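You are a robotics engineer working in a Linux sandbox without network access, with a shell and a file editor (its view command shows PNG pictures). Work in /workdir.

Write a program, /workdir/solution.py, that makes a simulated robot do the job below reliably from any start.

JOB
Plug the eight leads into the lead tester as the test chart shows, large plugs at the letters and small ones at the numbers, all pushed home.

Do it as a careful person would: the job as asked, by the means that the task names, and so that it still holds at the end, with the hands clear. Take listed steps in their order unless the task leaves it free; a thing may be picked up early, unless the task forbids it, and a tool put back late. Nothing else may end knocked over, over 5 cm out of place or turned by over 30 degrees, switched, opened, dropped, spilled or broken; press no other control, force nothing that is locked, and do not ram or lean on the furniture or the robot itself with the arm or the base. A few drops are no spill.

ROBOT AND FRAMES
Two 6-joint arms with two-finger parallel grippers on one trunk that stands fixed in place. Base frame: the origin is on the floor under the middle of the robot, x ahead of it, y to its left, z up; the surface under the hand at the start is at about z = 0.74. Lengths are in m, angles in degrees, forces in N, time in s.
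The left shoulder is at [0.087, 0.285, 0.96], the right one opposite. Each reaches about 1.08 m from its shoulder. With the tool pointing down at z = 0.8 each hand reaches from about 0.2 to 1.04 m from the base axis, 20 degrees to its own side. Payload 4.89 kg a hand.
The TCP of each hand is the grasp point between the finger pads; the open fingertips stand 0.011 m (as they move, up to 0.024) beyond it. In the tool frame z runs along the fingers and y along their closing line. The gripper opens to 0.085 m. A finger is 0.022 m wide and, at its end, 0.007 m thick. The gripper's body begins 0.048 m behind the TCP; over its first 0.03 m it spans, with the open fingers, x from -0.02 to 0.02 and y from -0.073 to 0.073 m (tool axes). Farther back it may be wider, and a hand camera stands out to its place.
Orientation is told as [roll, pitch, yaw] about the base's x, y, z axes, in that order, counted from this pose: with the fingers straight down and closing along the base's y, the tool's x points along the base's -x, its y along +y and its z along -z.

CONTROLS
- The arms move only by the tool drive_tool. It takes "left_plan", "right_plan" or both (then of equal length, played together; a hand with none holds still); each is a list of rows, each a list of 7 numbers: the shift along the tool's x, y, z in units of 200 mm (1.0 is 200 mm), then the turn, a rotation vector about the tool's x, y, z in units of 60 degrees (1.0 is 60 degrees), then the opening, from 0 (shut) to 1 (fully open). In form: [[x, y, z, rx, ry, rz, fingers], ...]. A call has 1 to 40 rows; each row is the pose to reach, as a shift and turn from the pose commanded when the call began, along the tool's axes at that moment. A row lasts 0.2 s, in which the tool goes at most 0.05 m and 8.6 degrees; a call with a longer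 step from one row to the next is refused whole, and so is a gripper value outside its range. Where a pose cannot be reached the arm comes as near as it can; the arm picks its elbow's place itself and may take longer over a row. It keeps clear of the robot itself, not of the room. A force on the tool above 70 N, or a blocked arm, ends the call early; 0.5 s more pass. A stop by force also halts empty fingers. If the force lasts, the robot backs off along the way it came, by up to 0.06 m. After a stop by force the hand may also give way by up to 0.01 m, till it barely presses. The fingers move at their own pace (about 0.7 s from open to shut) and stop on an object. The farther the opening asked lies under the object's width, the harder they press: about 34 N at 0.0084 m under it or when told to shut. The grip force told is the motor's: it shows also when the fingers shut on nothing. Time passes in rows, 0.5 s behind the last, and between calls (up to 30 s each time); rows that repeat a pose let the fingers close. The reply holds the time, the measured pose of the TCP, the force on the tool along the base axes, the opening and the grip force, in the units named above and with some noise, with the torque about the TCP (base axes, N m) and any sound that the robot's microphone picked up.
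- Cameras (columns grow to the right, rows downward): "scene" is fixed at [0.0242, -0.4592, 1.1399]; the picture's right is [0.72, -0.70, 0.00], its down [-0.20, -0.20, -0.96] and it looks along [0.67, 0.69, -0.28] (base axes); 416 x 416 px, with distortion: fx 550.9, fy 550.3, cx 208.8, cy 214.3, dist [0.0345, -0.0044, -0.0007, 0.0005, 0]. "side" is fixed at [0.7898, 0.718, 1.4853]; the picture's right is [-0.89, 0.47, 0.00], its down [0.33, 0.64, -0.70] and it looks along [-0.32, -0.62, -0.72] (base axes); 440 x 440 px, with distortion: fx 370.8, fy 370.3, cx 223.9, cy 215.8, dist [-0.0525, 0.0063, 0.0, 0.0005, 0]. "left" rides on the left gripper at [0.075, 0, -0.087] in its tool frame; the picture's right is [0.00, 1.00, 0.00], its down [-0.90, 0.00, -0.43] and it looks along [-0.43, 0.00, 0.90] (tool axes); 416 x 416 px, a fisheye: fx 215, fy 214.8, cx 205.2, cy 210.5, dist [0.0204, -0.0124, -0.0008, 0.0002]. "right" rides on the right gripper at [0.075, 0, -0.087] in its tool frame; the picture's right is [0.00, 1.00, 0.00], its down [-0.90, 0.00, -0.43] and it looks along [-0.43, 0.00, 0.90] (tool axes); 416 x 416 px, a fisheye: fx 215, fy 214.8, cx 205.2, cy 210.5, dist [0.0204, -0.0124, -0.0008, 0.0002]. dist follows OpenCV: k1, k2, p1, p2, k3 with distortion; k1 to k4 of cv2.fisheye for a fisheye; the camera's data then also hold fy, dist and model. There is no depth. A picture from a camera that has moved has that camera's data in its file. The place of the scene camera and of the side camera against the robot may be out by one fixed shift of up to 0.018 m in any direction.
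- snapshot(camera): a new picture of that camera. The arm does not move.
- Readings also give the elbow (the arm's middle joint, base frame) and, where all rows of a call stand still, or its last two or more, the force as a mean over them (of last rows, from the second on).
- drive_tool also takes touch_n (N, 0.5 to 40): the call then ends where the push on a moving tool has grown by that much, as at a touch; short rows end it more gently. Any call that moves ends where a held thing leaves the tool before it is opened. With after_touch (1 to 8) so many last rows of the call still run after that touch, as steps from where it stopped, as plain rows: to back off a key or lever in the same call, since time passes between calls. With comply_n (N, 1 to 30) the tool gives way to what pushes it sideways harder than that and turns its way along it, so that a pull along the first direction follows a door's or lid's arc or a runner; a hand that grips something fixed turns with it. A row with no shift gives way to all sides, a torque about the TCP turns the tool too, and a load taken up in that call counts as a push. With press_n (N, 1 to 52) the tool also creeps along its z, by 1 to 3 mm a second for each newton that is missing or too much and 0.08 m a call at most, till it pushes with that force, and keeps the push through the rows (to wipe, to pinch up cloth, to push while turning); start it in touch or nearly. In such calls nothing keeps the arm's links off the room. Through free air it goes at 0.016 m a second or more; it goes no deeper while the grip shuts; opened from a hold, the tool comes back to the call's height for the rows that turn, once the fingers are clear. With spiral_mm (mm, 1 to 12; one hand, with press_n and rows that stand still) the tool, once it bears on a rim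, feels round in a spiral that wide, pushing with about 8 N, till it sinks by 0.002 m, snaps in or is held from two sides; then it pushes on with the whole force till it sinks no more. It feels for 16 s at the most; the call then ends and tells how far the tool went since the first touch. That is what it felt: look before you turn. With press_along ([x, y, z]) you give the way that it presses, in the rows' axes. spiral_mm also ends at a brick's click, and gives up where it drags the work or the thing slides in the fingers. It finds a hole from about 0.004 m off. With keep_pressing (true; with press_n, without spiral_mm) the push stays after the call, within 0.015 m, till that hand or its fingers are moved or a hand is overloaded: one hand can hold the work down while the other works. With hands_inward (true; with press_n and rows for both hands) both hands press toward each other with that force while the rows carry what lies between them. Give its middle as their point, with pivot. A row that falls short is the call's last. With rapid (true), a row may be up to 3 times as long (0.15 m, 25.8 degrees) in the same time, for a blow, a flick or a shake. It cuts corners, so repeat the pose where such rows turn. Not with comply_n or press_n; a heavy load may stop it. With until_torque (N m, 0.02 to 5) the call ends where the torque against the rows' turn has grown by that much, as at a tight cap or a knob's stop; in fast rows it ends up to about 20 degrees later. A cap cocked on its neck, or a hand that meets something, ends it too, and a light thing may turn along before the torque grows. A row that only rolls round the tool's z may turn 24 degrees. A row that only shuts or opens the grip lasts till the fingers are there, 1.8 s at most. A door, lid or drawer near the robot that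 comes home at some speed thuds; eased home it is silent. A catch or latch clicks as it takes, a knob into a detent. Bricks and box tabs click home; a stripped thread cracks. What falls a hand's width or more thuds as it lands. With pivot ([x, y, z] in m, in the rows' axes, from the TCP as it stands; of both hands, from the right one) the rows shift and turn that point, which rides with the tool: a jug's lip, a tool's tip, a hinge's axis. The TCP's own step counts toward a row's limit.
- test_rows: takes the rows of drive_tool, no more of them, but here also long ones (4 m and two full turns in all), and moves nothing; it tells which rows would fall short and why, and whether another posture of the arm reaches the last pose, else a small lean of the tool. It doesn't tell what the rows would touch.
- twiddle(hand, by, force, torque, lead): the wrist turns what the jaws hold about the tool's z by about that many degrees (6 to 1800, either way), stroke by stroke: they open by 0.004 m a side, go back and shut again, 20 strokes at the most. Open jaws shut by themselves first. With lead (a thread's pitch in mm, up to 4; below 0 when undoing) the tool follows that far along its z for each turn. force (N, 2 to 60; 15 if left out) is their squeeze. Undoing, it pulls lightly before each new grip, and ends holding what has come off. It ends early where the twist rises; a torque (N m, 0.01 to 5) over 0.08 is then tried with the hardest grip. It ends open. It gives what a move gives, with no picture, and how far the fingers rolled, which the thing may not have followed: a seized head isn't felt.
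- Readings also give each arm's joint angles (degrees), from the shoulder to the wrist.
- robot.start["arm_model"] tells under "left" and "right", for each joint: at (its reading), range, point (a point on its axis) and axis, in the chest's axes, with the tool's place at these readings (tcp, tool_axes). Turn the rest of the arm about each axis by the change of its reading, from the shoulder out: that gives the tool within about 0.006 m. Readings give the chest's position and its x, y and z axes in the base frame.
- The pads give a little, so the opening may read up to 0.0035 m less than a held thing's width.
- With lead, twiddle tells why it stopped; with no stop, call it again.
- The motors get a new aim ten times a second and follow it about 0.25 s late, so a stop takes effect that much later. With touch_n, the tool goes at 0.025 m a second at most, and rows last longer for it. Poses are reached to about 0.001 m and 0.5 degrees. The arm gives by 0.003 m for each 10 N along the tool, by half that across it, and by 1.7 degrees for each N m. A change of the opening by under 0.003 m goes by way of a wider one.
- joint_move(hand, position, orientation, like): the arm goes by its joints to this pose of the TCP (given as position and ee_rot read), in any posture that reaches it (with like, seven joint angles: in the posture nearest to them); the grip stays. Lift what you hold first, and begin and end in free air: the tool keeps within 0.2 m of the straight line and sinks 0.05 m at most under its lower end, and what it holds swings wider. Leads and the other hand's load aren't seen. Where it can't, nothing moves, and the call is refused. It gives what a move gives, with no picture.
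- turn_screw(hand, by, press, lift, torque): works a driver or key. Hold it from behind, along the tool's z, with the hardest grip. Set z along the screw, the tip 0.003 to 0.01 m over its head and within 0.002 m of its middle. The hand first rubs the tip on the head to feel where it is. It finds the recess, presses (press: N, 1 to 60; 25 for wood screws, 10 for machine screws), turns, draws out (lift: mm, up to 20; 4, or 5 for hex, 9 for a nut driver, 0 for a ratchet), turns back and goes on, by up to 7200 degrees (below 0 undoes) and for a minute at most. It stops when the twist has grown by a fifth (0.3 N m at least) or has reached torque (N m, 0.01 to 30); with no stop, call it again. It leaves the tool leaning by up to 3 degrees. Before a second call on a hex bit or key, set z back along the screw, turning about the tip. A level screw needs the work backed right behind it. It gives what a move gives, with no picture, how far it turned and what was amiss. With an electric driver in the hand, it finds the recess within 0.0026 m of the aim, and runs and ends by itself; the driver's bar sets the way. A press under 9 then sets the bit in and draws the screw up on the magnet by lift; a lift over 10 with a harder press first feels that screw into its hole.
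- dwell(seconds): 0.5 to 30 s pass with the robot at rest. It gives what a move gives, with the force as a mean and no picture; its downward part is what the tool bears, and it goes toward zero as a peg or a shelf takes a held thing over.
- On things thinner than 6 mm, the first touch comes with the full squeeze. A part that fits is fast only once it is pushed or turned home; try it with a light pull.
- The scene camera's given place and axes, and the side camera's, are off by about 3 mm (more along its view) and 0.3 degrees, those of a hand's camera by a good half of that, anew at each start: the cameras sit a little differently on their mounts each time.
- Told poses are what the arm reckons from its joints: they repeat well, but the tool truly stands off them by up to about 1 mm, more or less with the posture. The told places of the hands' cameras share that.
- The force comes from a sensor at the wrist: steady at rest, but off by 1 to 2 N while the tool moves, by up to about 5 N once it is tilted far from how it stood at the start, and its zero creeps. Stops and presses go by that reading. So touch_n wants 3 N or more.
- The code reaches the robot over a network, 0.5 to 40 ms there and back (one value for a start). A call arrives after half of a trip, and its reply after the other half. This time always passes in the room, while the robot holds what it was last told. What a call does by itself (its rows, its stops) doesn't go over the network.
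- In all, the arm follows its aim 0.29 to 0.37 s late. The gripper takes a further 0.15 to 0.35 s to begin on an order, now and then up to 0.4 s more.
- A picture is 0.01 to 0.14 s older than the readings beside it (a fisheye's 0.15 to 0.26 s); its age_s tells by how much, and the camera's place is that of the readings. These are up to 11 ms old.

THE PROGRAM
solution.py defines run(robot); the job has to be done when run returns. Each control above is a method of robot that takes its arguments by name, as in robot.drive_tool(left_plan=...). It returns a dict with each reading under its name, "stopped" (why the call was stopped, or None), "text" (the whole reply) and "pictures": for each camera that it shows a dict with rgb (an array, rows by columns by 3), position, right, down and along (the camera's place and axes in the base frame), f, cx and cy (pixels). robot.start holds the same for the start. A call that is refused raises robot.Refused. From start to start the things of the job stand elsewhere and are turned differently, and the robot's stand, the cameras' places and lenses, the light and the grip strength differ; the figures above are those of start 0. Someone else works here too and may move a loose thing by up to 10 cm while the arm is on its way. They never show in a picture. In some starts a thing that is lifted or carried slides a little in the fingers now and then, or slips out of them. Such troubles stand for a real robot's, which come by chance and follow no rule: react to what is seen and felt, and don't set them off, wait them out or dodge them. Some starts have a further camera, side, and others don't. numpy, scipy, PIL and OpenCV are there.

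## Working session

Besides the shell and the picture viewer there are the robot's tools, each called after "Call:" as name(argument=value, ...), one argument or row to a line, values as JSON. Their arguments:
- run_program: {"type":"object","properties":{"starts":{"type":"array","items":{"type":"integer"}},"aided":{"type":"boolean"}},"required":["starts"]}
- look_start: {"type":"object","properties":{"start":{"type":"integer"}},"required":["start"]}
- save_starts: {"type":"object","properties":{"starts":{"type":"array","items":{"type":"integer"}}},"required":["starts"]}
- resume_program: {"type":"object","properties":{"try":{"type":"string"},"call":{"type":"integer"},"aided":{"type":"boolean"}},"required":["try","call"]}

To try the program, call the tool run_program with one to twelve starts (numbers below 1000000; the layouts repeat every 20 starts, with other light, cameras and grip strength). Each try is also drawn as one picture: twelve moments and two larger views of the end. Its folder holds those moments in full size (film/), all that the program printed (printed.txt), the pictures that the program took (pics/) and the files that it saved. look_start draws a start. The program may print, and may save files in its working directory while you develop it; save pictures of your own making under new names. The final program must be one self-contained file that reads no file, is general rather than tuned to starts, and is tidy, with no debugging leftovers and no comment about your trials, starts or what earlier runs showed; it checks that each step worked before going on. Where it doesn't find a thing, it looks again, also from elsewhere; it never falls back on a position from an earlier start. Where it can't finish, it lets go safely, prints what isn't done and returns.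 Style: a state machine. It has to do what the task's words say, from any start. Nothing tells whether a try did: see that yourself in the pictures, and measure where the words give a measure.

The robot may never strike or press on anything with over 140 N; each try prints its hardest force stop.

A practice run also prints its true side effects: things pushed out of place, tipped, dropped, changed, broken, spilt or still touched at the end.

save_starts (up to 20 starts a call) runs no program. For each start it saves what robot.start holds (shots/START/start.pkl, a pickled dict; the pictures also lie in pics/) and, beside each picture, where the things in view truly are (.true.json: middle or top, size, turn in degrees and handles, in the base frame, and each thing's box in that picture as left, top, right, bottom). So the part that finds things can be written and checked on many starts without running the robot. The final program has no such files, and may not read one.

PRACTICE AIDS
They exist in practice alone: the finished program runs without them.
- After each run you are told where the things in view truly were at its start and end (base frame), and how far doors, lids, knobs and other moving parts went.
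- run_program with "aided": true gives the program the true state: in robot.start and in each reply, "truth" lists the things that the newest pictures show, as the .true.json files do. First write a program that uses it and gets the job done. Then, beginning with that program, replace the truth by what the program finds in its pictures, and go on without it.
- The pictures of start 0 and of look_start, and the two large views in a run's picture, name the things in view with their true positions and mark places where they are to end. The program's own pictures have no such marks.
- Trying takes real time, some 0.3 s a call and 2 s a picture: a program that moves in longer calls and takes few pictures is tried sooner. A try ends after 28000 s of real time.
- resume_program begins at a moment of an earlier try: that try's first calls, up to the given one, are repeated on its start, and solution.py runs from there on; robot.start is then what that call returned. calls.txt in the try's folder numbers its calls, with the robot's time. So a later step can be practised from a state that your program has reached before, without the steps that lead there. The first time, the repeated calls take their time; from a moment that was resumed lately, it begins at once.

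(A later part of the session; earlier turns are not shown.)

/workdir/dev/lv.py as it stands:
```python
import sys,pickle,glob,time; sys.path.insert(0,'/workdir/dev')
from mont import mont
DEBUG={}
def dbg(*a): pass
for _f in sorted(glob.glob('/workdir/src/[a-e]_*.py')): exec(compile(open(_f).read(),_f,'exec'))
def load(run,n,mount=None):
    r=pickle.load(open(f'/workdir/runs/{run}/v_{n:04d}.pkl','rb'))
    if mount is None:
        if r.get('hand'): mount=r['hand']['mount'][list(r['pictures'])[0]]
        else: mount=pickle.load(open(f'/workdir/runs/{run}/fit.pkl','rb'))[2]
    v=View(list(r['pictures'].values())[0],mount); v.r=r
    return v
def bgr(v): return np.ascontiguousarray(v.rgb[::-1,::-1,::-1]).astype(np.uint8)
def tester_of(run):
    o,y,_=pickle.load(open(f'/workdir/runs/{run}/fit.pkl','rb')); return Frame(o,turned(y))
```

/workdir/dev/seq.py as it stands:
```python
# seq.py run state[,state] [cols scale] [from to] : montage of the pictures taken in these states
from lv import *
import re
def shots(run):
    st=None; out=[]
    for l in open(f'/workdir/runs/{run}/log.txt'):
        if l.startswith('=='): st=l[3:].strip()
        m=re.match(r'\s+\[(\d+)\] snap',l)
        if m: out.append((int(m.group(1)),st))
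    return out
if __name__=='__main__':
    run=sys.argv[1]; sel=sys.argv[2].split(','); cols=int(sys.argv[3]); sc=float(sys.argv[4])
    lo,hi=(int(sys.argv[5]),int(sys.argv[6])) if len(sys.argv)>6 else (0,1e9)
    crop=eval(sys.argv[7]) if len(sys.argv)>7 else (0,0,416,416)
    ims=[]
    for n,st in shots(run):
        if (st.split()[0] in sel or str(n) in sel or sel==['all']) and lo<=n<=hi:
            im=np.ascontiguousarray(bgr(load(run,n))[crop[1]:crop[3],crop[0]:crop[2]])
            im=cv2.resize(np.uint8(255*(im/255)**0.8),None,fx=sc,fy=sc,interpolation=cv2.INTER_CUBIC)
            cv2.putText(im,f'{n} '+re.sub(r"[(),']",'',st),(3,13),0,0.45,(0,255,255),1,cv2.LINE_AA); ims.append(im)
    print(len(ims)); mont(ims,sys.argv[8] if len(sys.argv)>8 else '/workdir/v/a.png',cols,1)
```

View /workdir/v/a.png

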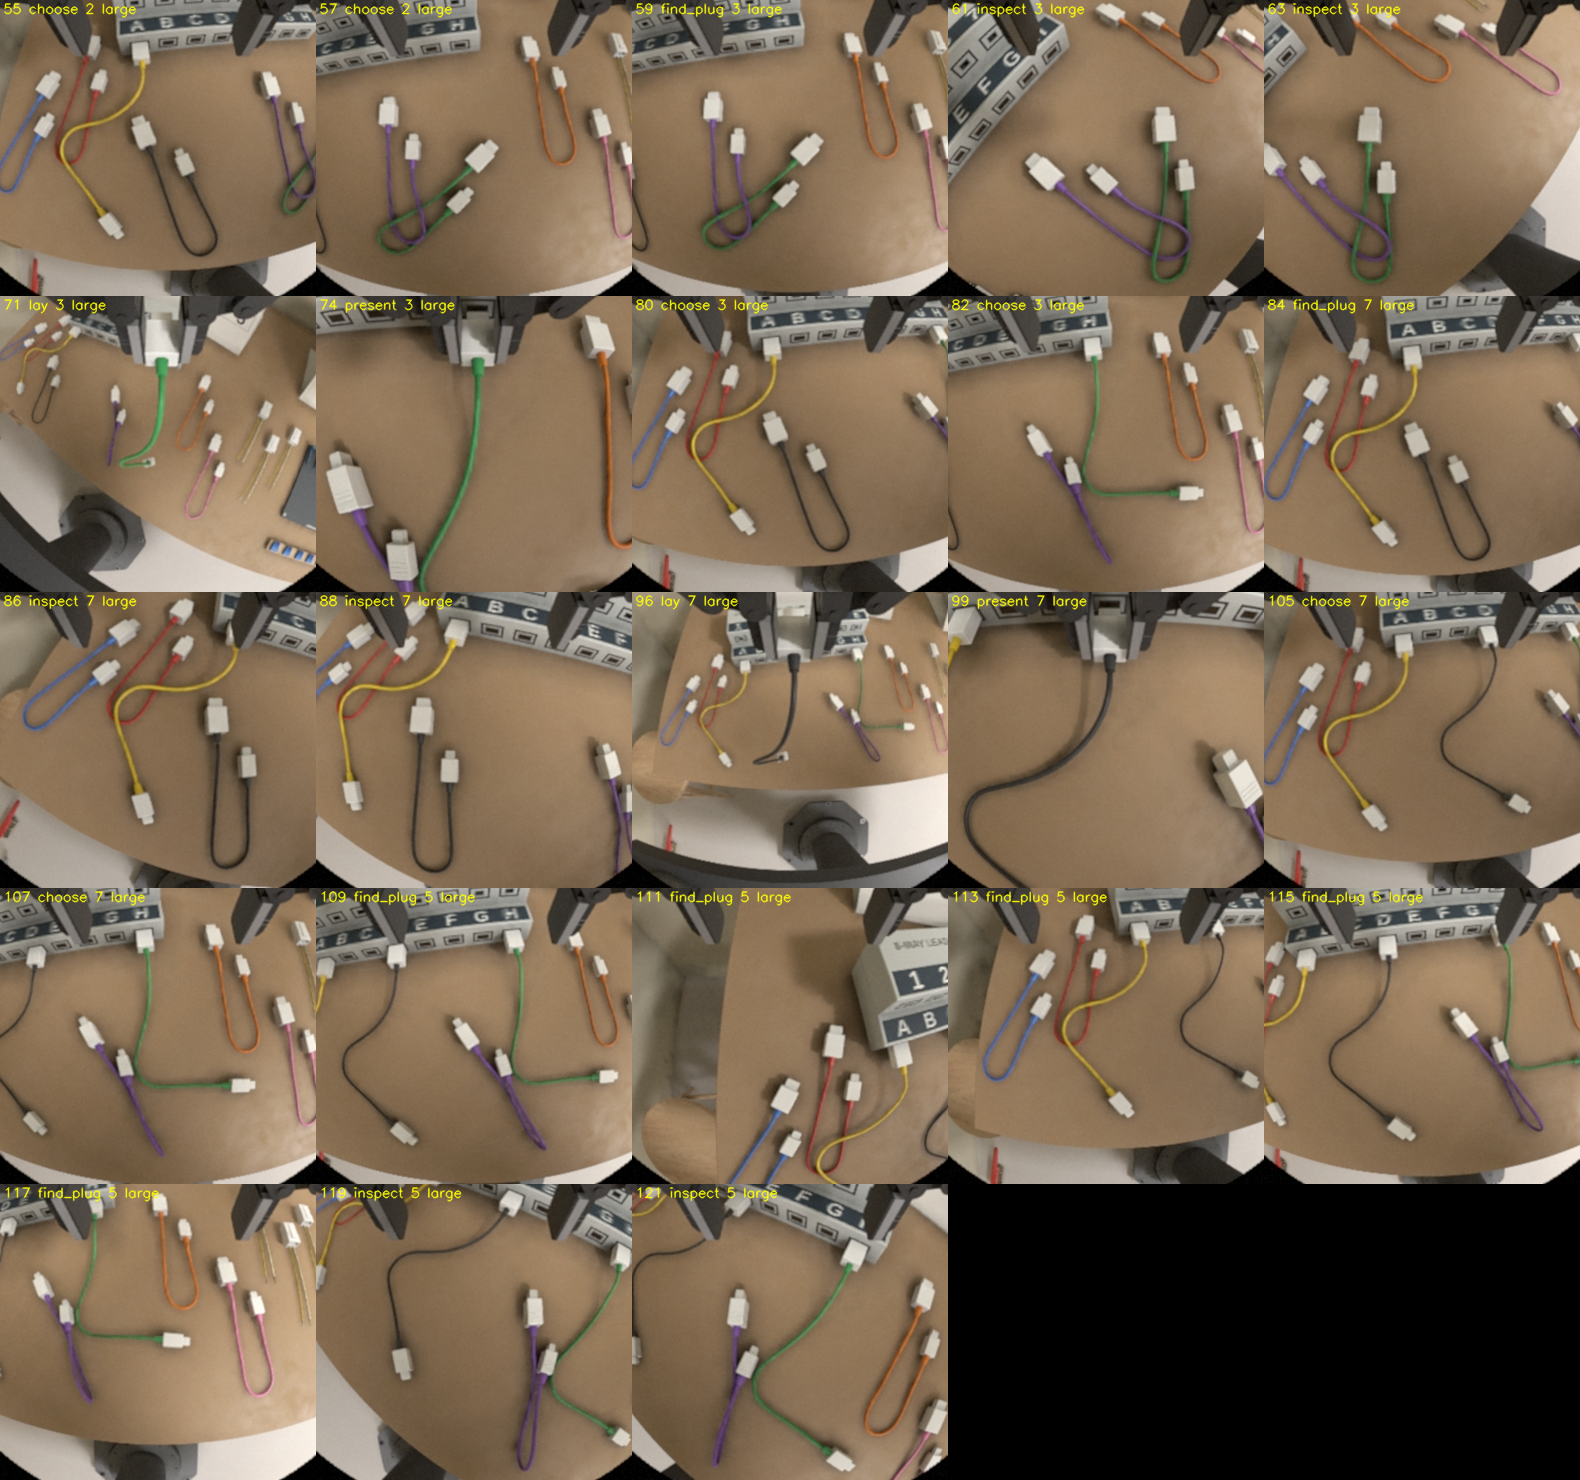

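```bash
cd /workdir/dev; python seq.py 016_start51 all 4 1.0 355 420; sed -n 782,812p ../runs/016_start51/log.txt | cut -c1-220
```

```text
14
== find_plug (4, 'small')
  [364] t=754.5 (2s) l n=7  p=[0.4796, 0.299, 0.9034] r=[-0.1, 0.3, -0.1] F=[-0.9, 0.13, -0.07] w=0.0852  
  [365] snap left
    spot [-339  160] small 0.78 0.79 [0.76 0.75 0.72] None -136
    spot [-328   71] small 0.77 0.81 [0.5  0.51 0.53] None -137
    spot [-305  374] large 0.77 0.74 [0.73 0.61 0.59] None 75
    spot [-209  106] small 0.8 0.87 [0.97 0.97 0.95] None -165
    spot [-197  209] small 0.97 0.99 [0.22 0.37 0.66] 4 -177
    spot [-186  116] small 0.81 0.82 [0.6  0.25 0.22] 0 -144
== inspect (4, 'small')
  [366] t=758.1 (3s) l n=10  p=[0.501, 0.6195, 1.2005] r=[-0.1, 0.2, -0.1] F=[-0.2, -0.6, 0.1] w=0.0852  
  [367] t=762.5 (4s) r n=18  p=[0.4068, 0.0517, 0.9658] r=[-0.1, -0.1, 146.9] F=[-0.1, 0.0, -0.1] w=0.0852  
  [368] t=764.8 (2s) r n=8  p=[0.381, 0.2378, 0.8671] r=[-0.1, -0.2, -172.2] F=[0.23, 0.6, -0.2] w=0.0852  
  [369] snap right
  [370] t=766.5 (1s) r n=5  p=[0.3667, 0.3461, 0.8671] r=[-0.1, -0.2, -172.2] F=[0.08, 0.8, 0.27] w=0.0852  
  [371] snap right
    fit [0.4022 0.2958 0.7454] [187.  -3.   1.] 0.977 [0.23 0.37 0.67]
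== grasp (4, 'small')
  [372] t=768.3 (2s) r n=5  p=[0.4001, 0.2953, 0.8702] r=[0.1, -0.1, -172.5] F=[0.18, 0.05, -0.25] w=0.0223  
  [373] t=769.5 (1s) r n=2  p=[0.4004, 0.2956, 0.8001] r=[0.1, -0.1, -172.5] F=[0.1, 0.5, 0.3] w=0.0223  
  [374] t=771.6 (2s) r n=7 {'touch_n': 4} p=[0.4001, 0.2956, 0.7703] r=[0.1, -0.1, -172.5] F=[0.3, -0.2, 0.1] w=0.0223  
  [375] t=772.8 (2s) r n=1  p=[0.4002, 0.2955, 0.7703] r=[0.1, -0.1, -172.5] F=[0.32, -0.03, 0.26] w=0.0151  
  [376] t=774.0 (2s) r n=1  p=[0.4002, 0.2955, 0.7703] r=[0.1, -0.1, -172.5] F=[0.3, 0.11, 0.29] w=0.0151  
== lift (4, 'small')
  [377] t=781.9 (27s) r n=19 {'touch_n': 6} p=[0.4866, 0.2511, 0.9111] r=[0.1, -0.1, -172.5] F=[0.3, 0.3, -0.2] w=0.0149  
== carry (4, 'small')
  [378] t=786.1 (17s) r n=18  p=[0.5381, 0.2041, 0.9119] r=[0.2, -0.2, 38.0] F=[0.0, 0.7, 0.4] w=0.0151  
  [379] t=788.3 (10s) r n=8  p=[0.6096, 0.1989, 0.8762] r=[0.1, -0.1, 4.8] F=[-0.1, 0.7, -0.5] w=0.0151  
== present (4, 'small')
  [380] t=791.1 (11s) r n=10 {'touch_n': 6} p=[0.6096, 0.1986, 0.8317] r=[0.1, -0.1, 4.8] F=[-0.51, 0.05, 0.09] w=0.0151  
  [381] snap right
```

View /workdir/v/a.png

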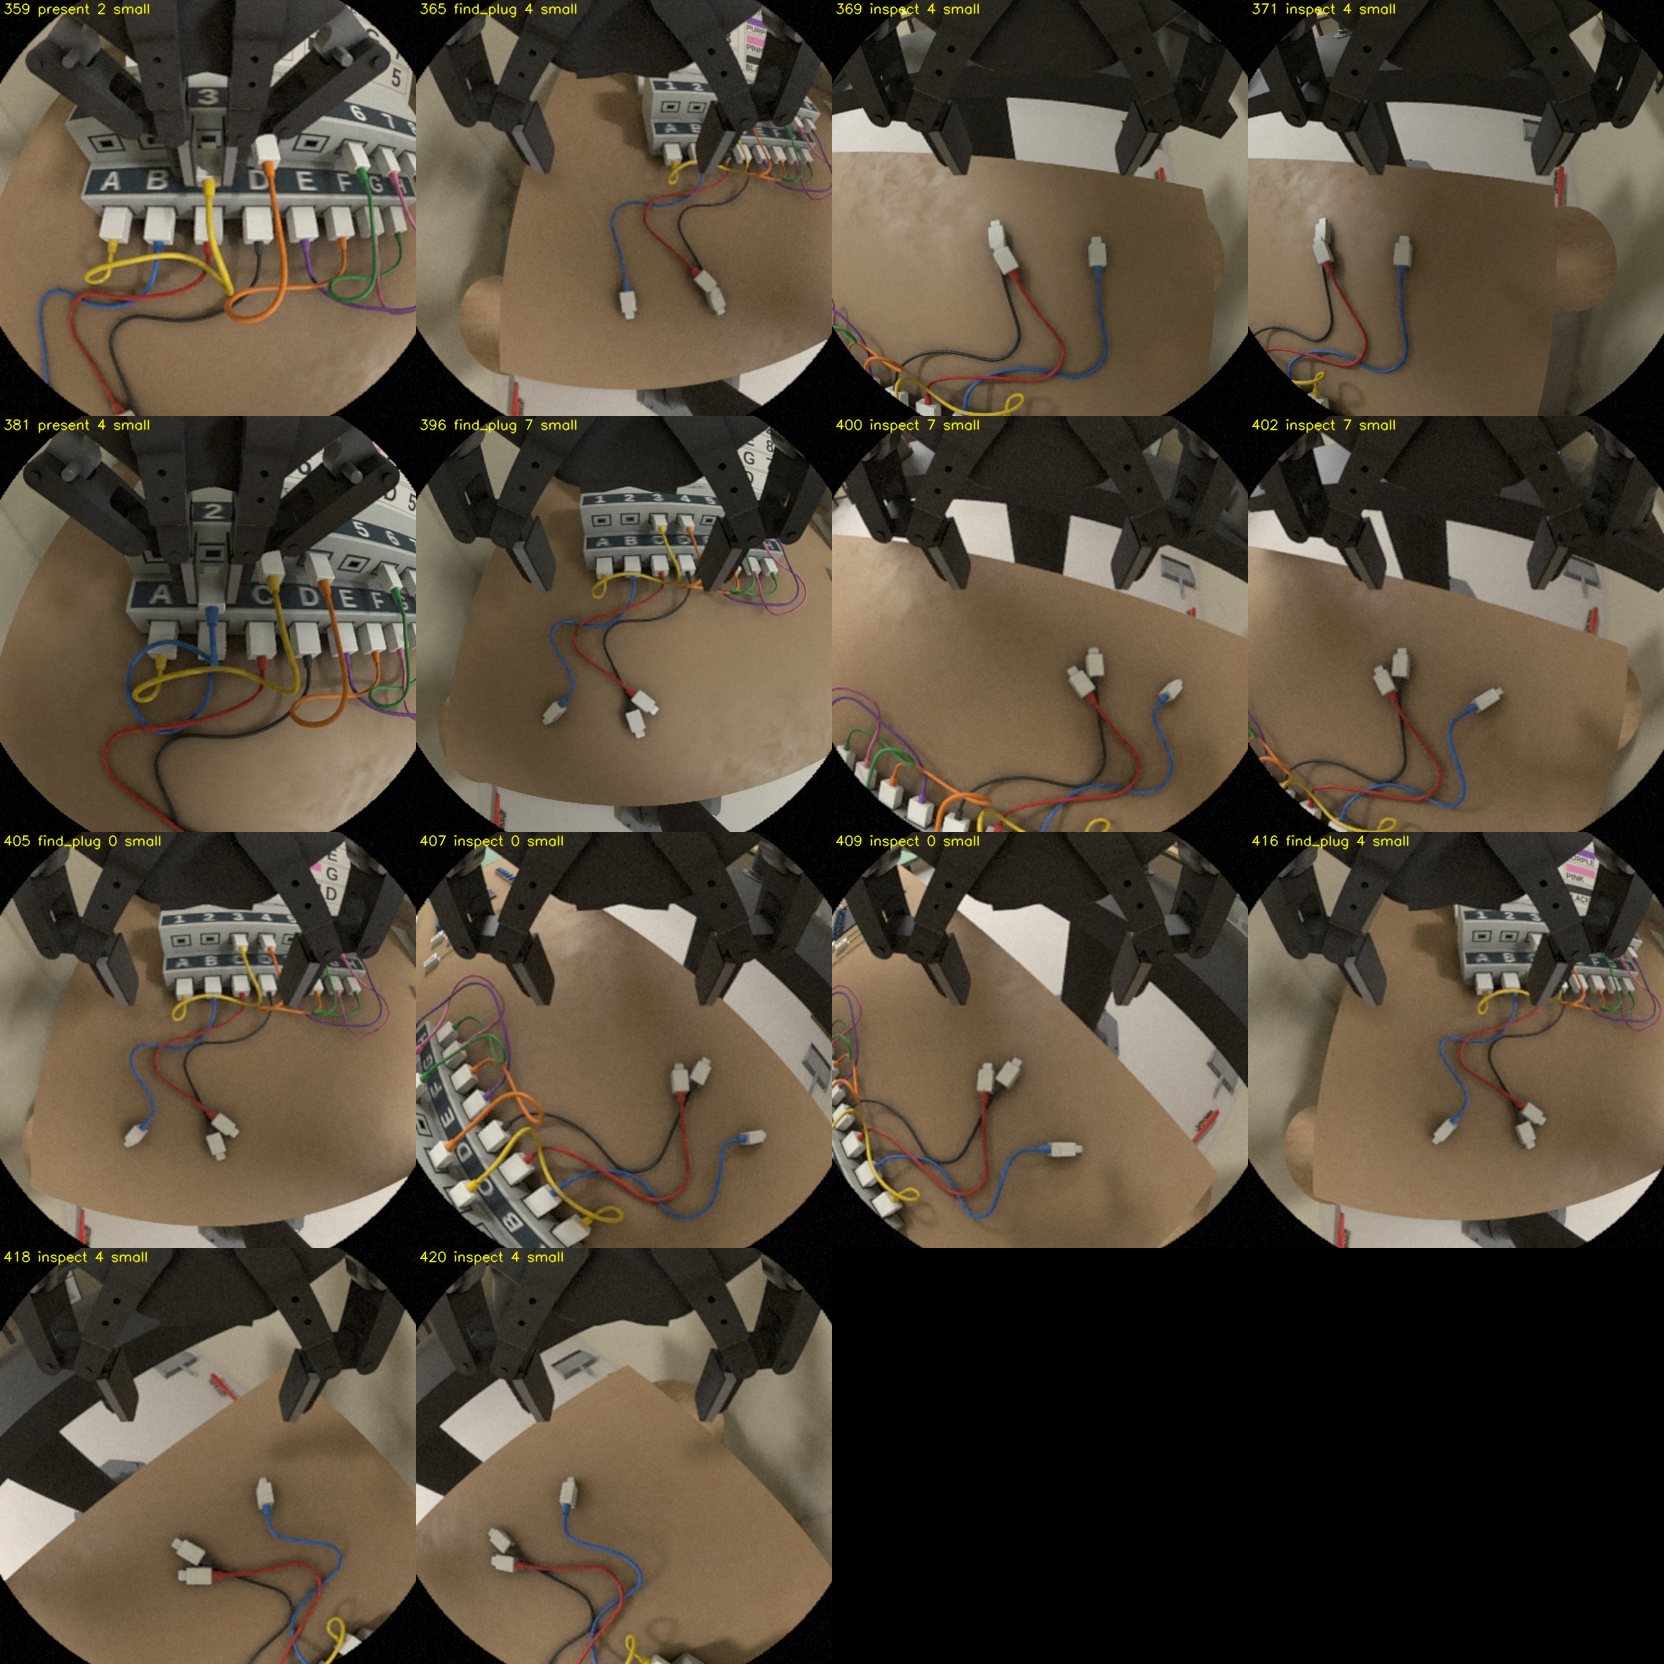

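```bash
cd /workdir/dev; sed -n '816p;818p;777p' ../runs/016_start51/log.txt; grep -h "spiral_mm" ../runs/016_start51/log.txt | sed 's/.*t=\([0-9.]*\).*p=/\1 /' | cut -c1-420;  python seq.py 016_start51 381,359,339,319 2 4.0 0 999 "(120,90,296,266)"
```

```text
  [361] t=750.0 (16s) l n=2 {'press_n': 15, 'spiral_mm': 6, 'press_along': [-1, 0, 0]} p=[0.6308, 0.1616, 0.8316] r=[0.2, 2.7, 4.2] F=[-7.26, -0.66, 2.24] w=0.0151 snap stopped in row 2 (left hand): it sank and bears again, or is held from two sides; the commanded pose is now the measured one
  [383] t=801.8 (34s) r n=2 {'press_n': 15, 'spiral_mm': 6, 'press_along': [-1, 0, 0]} p=[0.6306, 0.1996, 0.8317] r=[-0.4, 1.5, 4.3] F=[-7.22, -0.28, -0.4] w=0.0151  stopped in row 2 (right hand): it sank and bears again, or is held from two sides; the commanded pose is now the measured one
  [385] t=812.0 (34s) r n=2 {'press_n': 15, 'spiral_mm': 12, 'press_along': [-1, 0, 0]} p=[0.6305, 0.1997, 0.8319] r=[-0.2, 2.1, 4.3] F=[-7.67, 0.22, 0.0] w=0.0149  stopped in row 2 (right hand): it sank and bears again, or is held from two sides; the commanded pose is now the measured one
103.1 [0.599, 0.1211, 0.7829] r=[0.2, 2.2, 4.6] F=[-6.16, -0.24, -0.25] w=0.0199 snap stopped in row 2 (left hand): it sank and bears again, or is held from two sides; the commanded pose is now the measured one
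157.3 [0.5918, 0.197, 0.783] r=[-0.1, 2.3, 4.3] F=[-6.63, -0.67, 1.13] w=0.0199 snap stopped in row 2 (left hand): it sank and bears again, or is held from two sides; the commanded pose is now the measured one
211.9 [0.5899, 0.2344, 0.7837] r=[0.4, 2.7, 4.5] F=[-6.6, -0.55, 1.2] w=0.0199 snap stopped in row 2 (left hand): it sank and bears again, or is held from two sides; the commanded pose is now the measured one
263.7 [0.6021, 0.0836, 0.7835] r=[-0.4, 2.6, 4.5] F=[-6.13, -1.34, 0.99] w=0.0199 snap stopped in row 2 (left hand): it sank and bears again, or is held from two sides; the commanded pose is now the measured one
316.6 [0.611, -0.0303, 0.7831] r=[-0.2, 3.1, 4.4] F=[-6.62, -0.73, 0.01] w=0.0199 snap stopped in row 2 (left hand): it sank and bears again, or is held from two sides; the commanded pose is now the measured one
426.6 [0.6046, 0.0452, 0.783] r=[0.3, 3.0, 4.5] F=[-6.56, -0.85, 0.34] w=0.0199 snap stopped in row 2 (left hand): it sank and bears again, or is held from two sides; the commanded pose is now the measured one
479.8 [0.6076, 0.0073, 0.7837] r=[0.1, 2.8, 4.4] F=[-6.14, -0.54, 0.89] w=0.0199 snap stopped in row 2 (left hand): it sank and bears again, or is held from two sides; the commanded pose is now the measured one
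532.3 [0.5961, 0.1594, 0.7822] r=[-0.1, 2.5, 4.3] F=[-6.17, -1.17, -0.24] w=0.0199 snap stopped in row 2 (left hand): it sank and bears again, or is held from two sides; the commanded pose is now the measured one
589.9 [0.6442, 0.0101, 0.8299] r=[0.9, 2.5, 4.5] F=[-6.93, -0.71, 0.0] w=0.0149 snap stopped in row 2 (left hand): it sank and bears again, or is held from two sides; the commanded pose is now the measured one
624.1 [0.6349, 0.1242, 0.8312] r=[0.1, 3.0, 4.3] F=[-7.38, -1.34, 1.58] w=0.0149 snap stopped in row 2 (left hand): it sank and bears again, or is held from two sides; the commanded pose is now the measured one
663.8 [0.6415, 0.0483, 0.8307] r=[1.0, 2.5, 4.2] F=[-7.43, -0.14, 1.15] w=0.0149 snap stopped in row 2 (left hand): it sank and bears again, or is held from two sides; the commanded pose is now the measured one
707.0 [0.6477, -0.0282, 0.8317] r=[1.8, 2.7, 3.8] F=[-7.19, 0.25, 1.27] w=0.0149 snap stopped in row 2 (left hand): it sank and bears again, or is held from two sides; the commanded pose is now the measured one
750.0 [0.6308, 0.1616, 0.8316] r=[0.2, 2.7, 4.2] F=[-7.26, -0.66, 2.24] w=0.0151 snap stopped in row 2 (left hand): it sank and bears again, or is held from two sides; the commanded pose is now the measured one
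801.8 [0.6306, 0.1996, 0.8317] r=[-0.4, 1.5, 4.3] F=[-7.22, -0.28, -0.4] w=0.0151  stopped in row 2 (right hand): it sank and bears again, or is held from two sides; the commanded pose is now the measured one
812.0 [0.6305, 0.1997, 0.8319] r=[-0.2, 2.1, 4.3] F=[-7.67, 0.22, 0.0] w=0.0149  stopped in row 2 (right hand): it sank and bears again, or is held from two sides; the commanded pose is now the measured one
3
```

View /workdir/v/a.png

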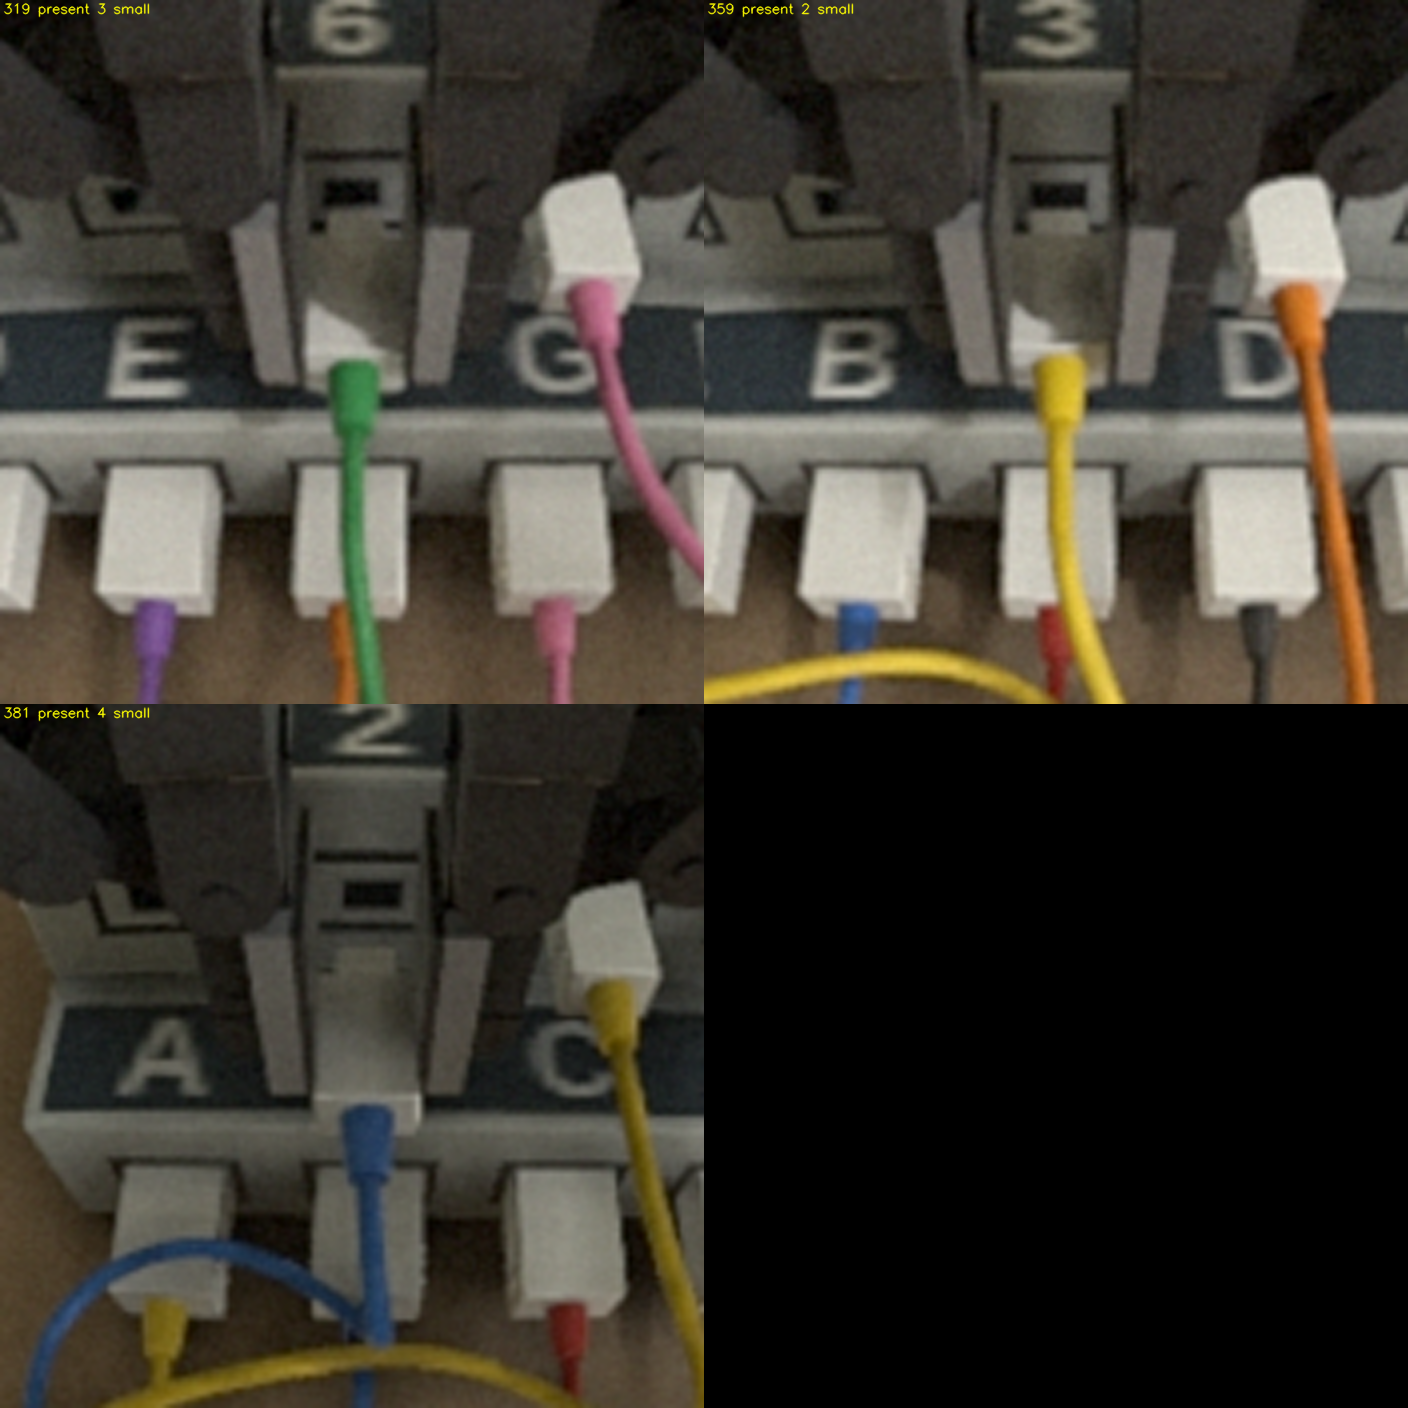

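```bash
cd /workdir/dev; grep FIT ../runs/016_start51/log.txt; python seq.py 016_start47 choose,find_plug,inspect 6 0.75 95 380 "(40,60,376,396)"; python seq.py 016_start56 choose,find_plug,inspect 6 0.75 115 370 "(40,60,376,396)" /workdir/v/b.png
```

```text
FIT [26, 26, 24] [0.614 0.104 0.74 ] 4.26 [1.9 1.4 1.6 3.7 3.9 3.1] 0.37
FIT [26, 25, 24] [0.616  0.1031 0.74  ] 4.37 [-0.2 -0.8  0.4  3.3  1.7 -0.8] 0.17
55
53
```

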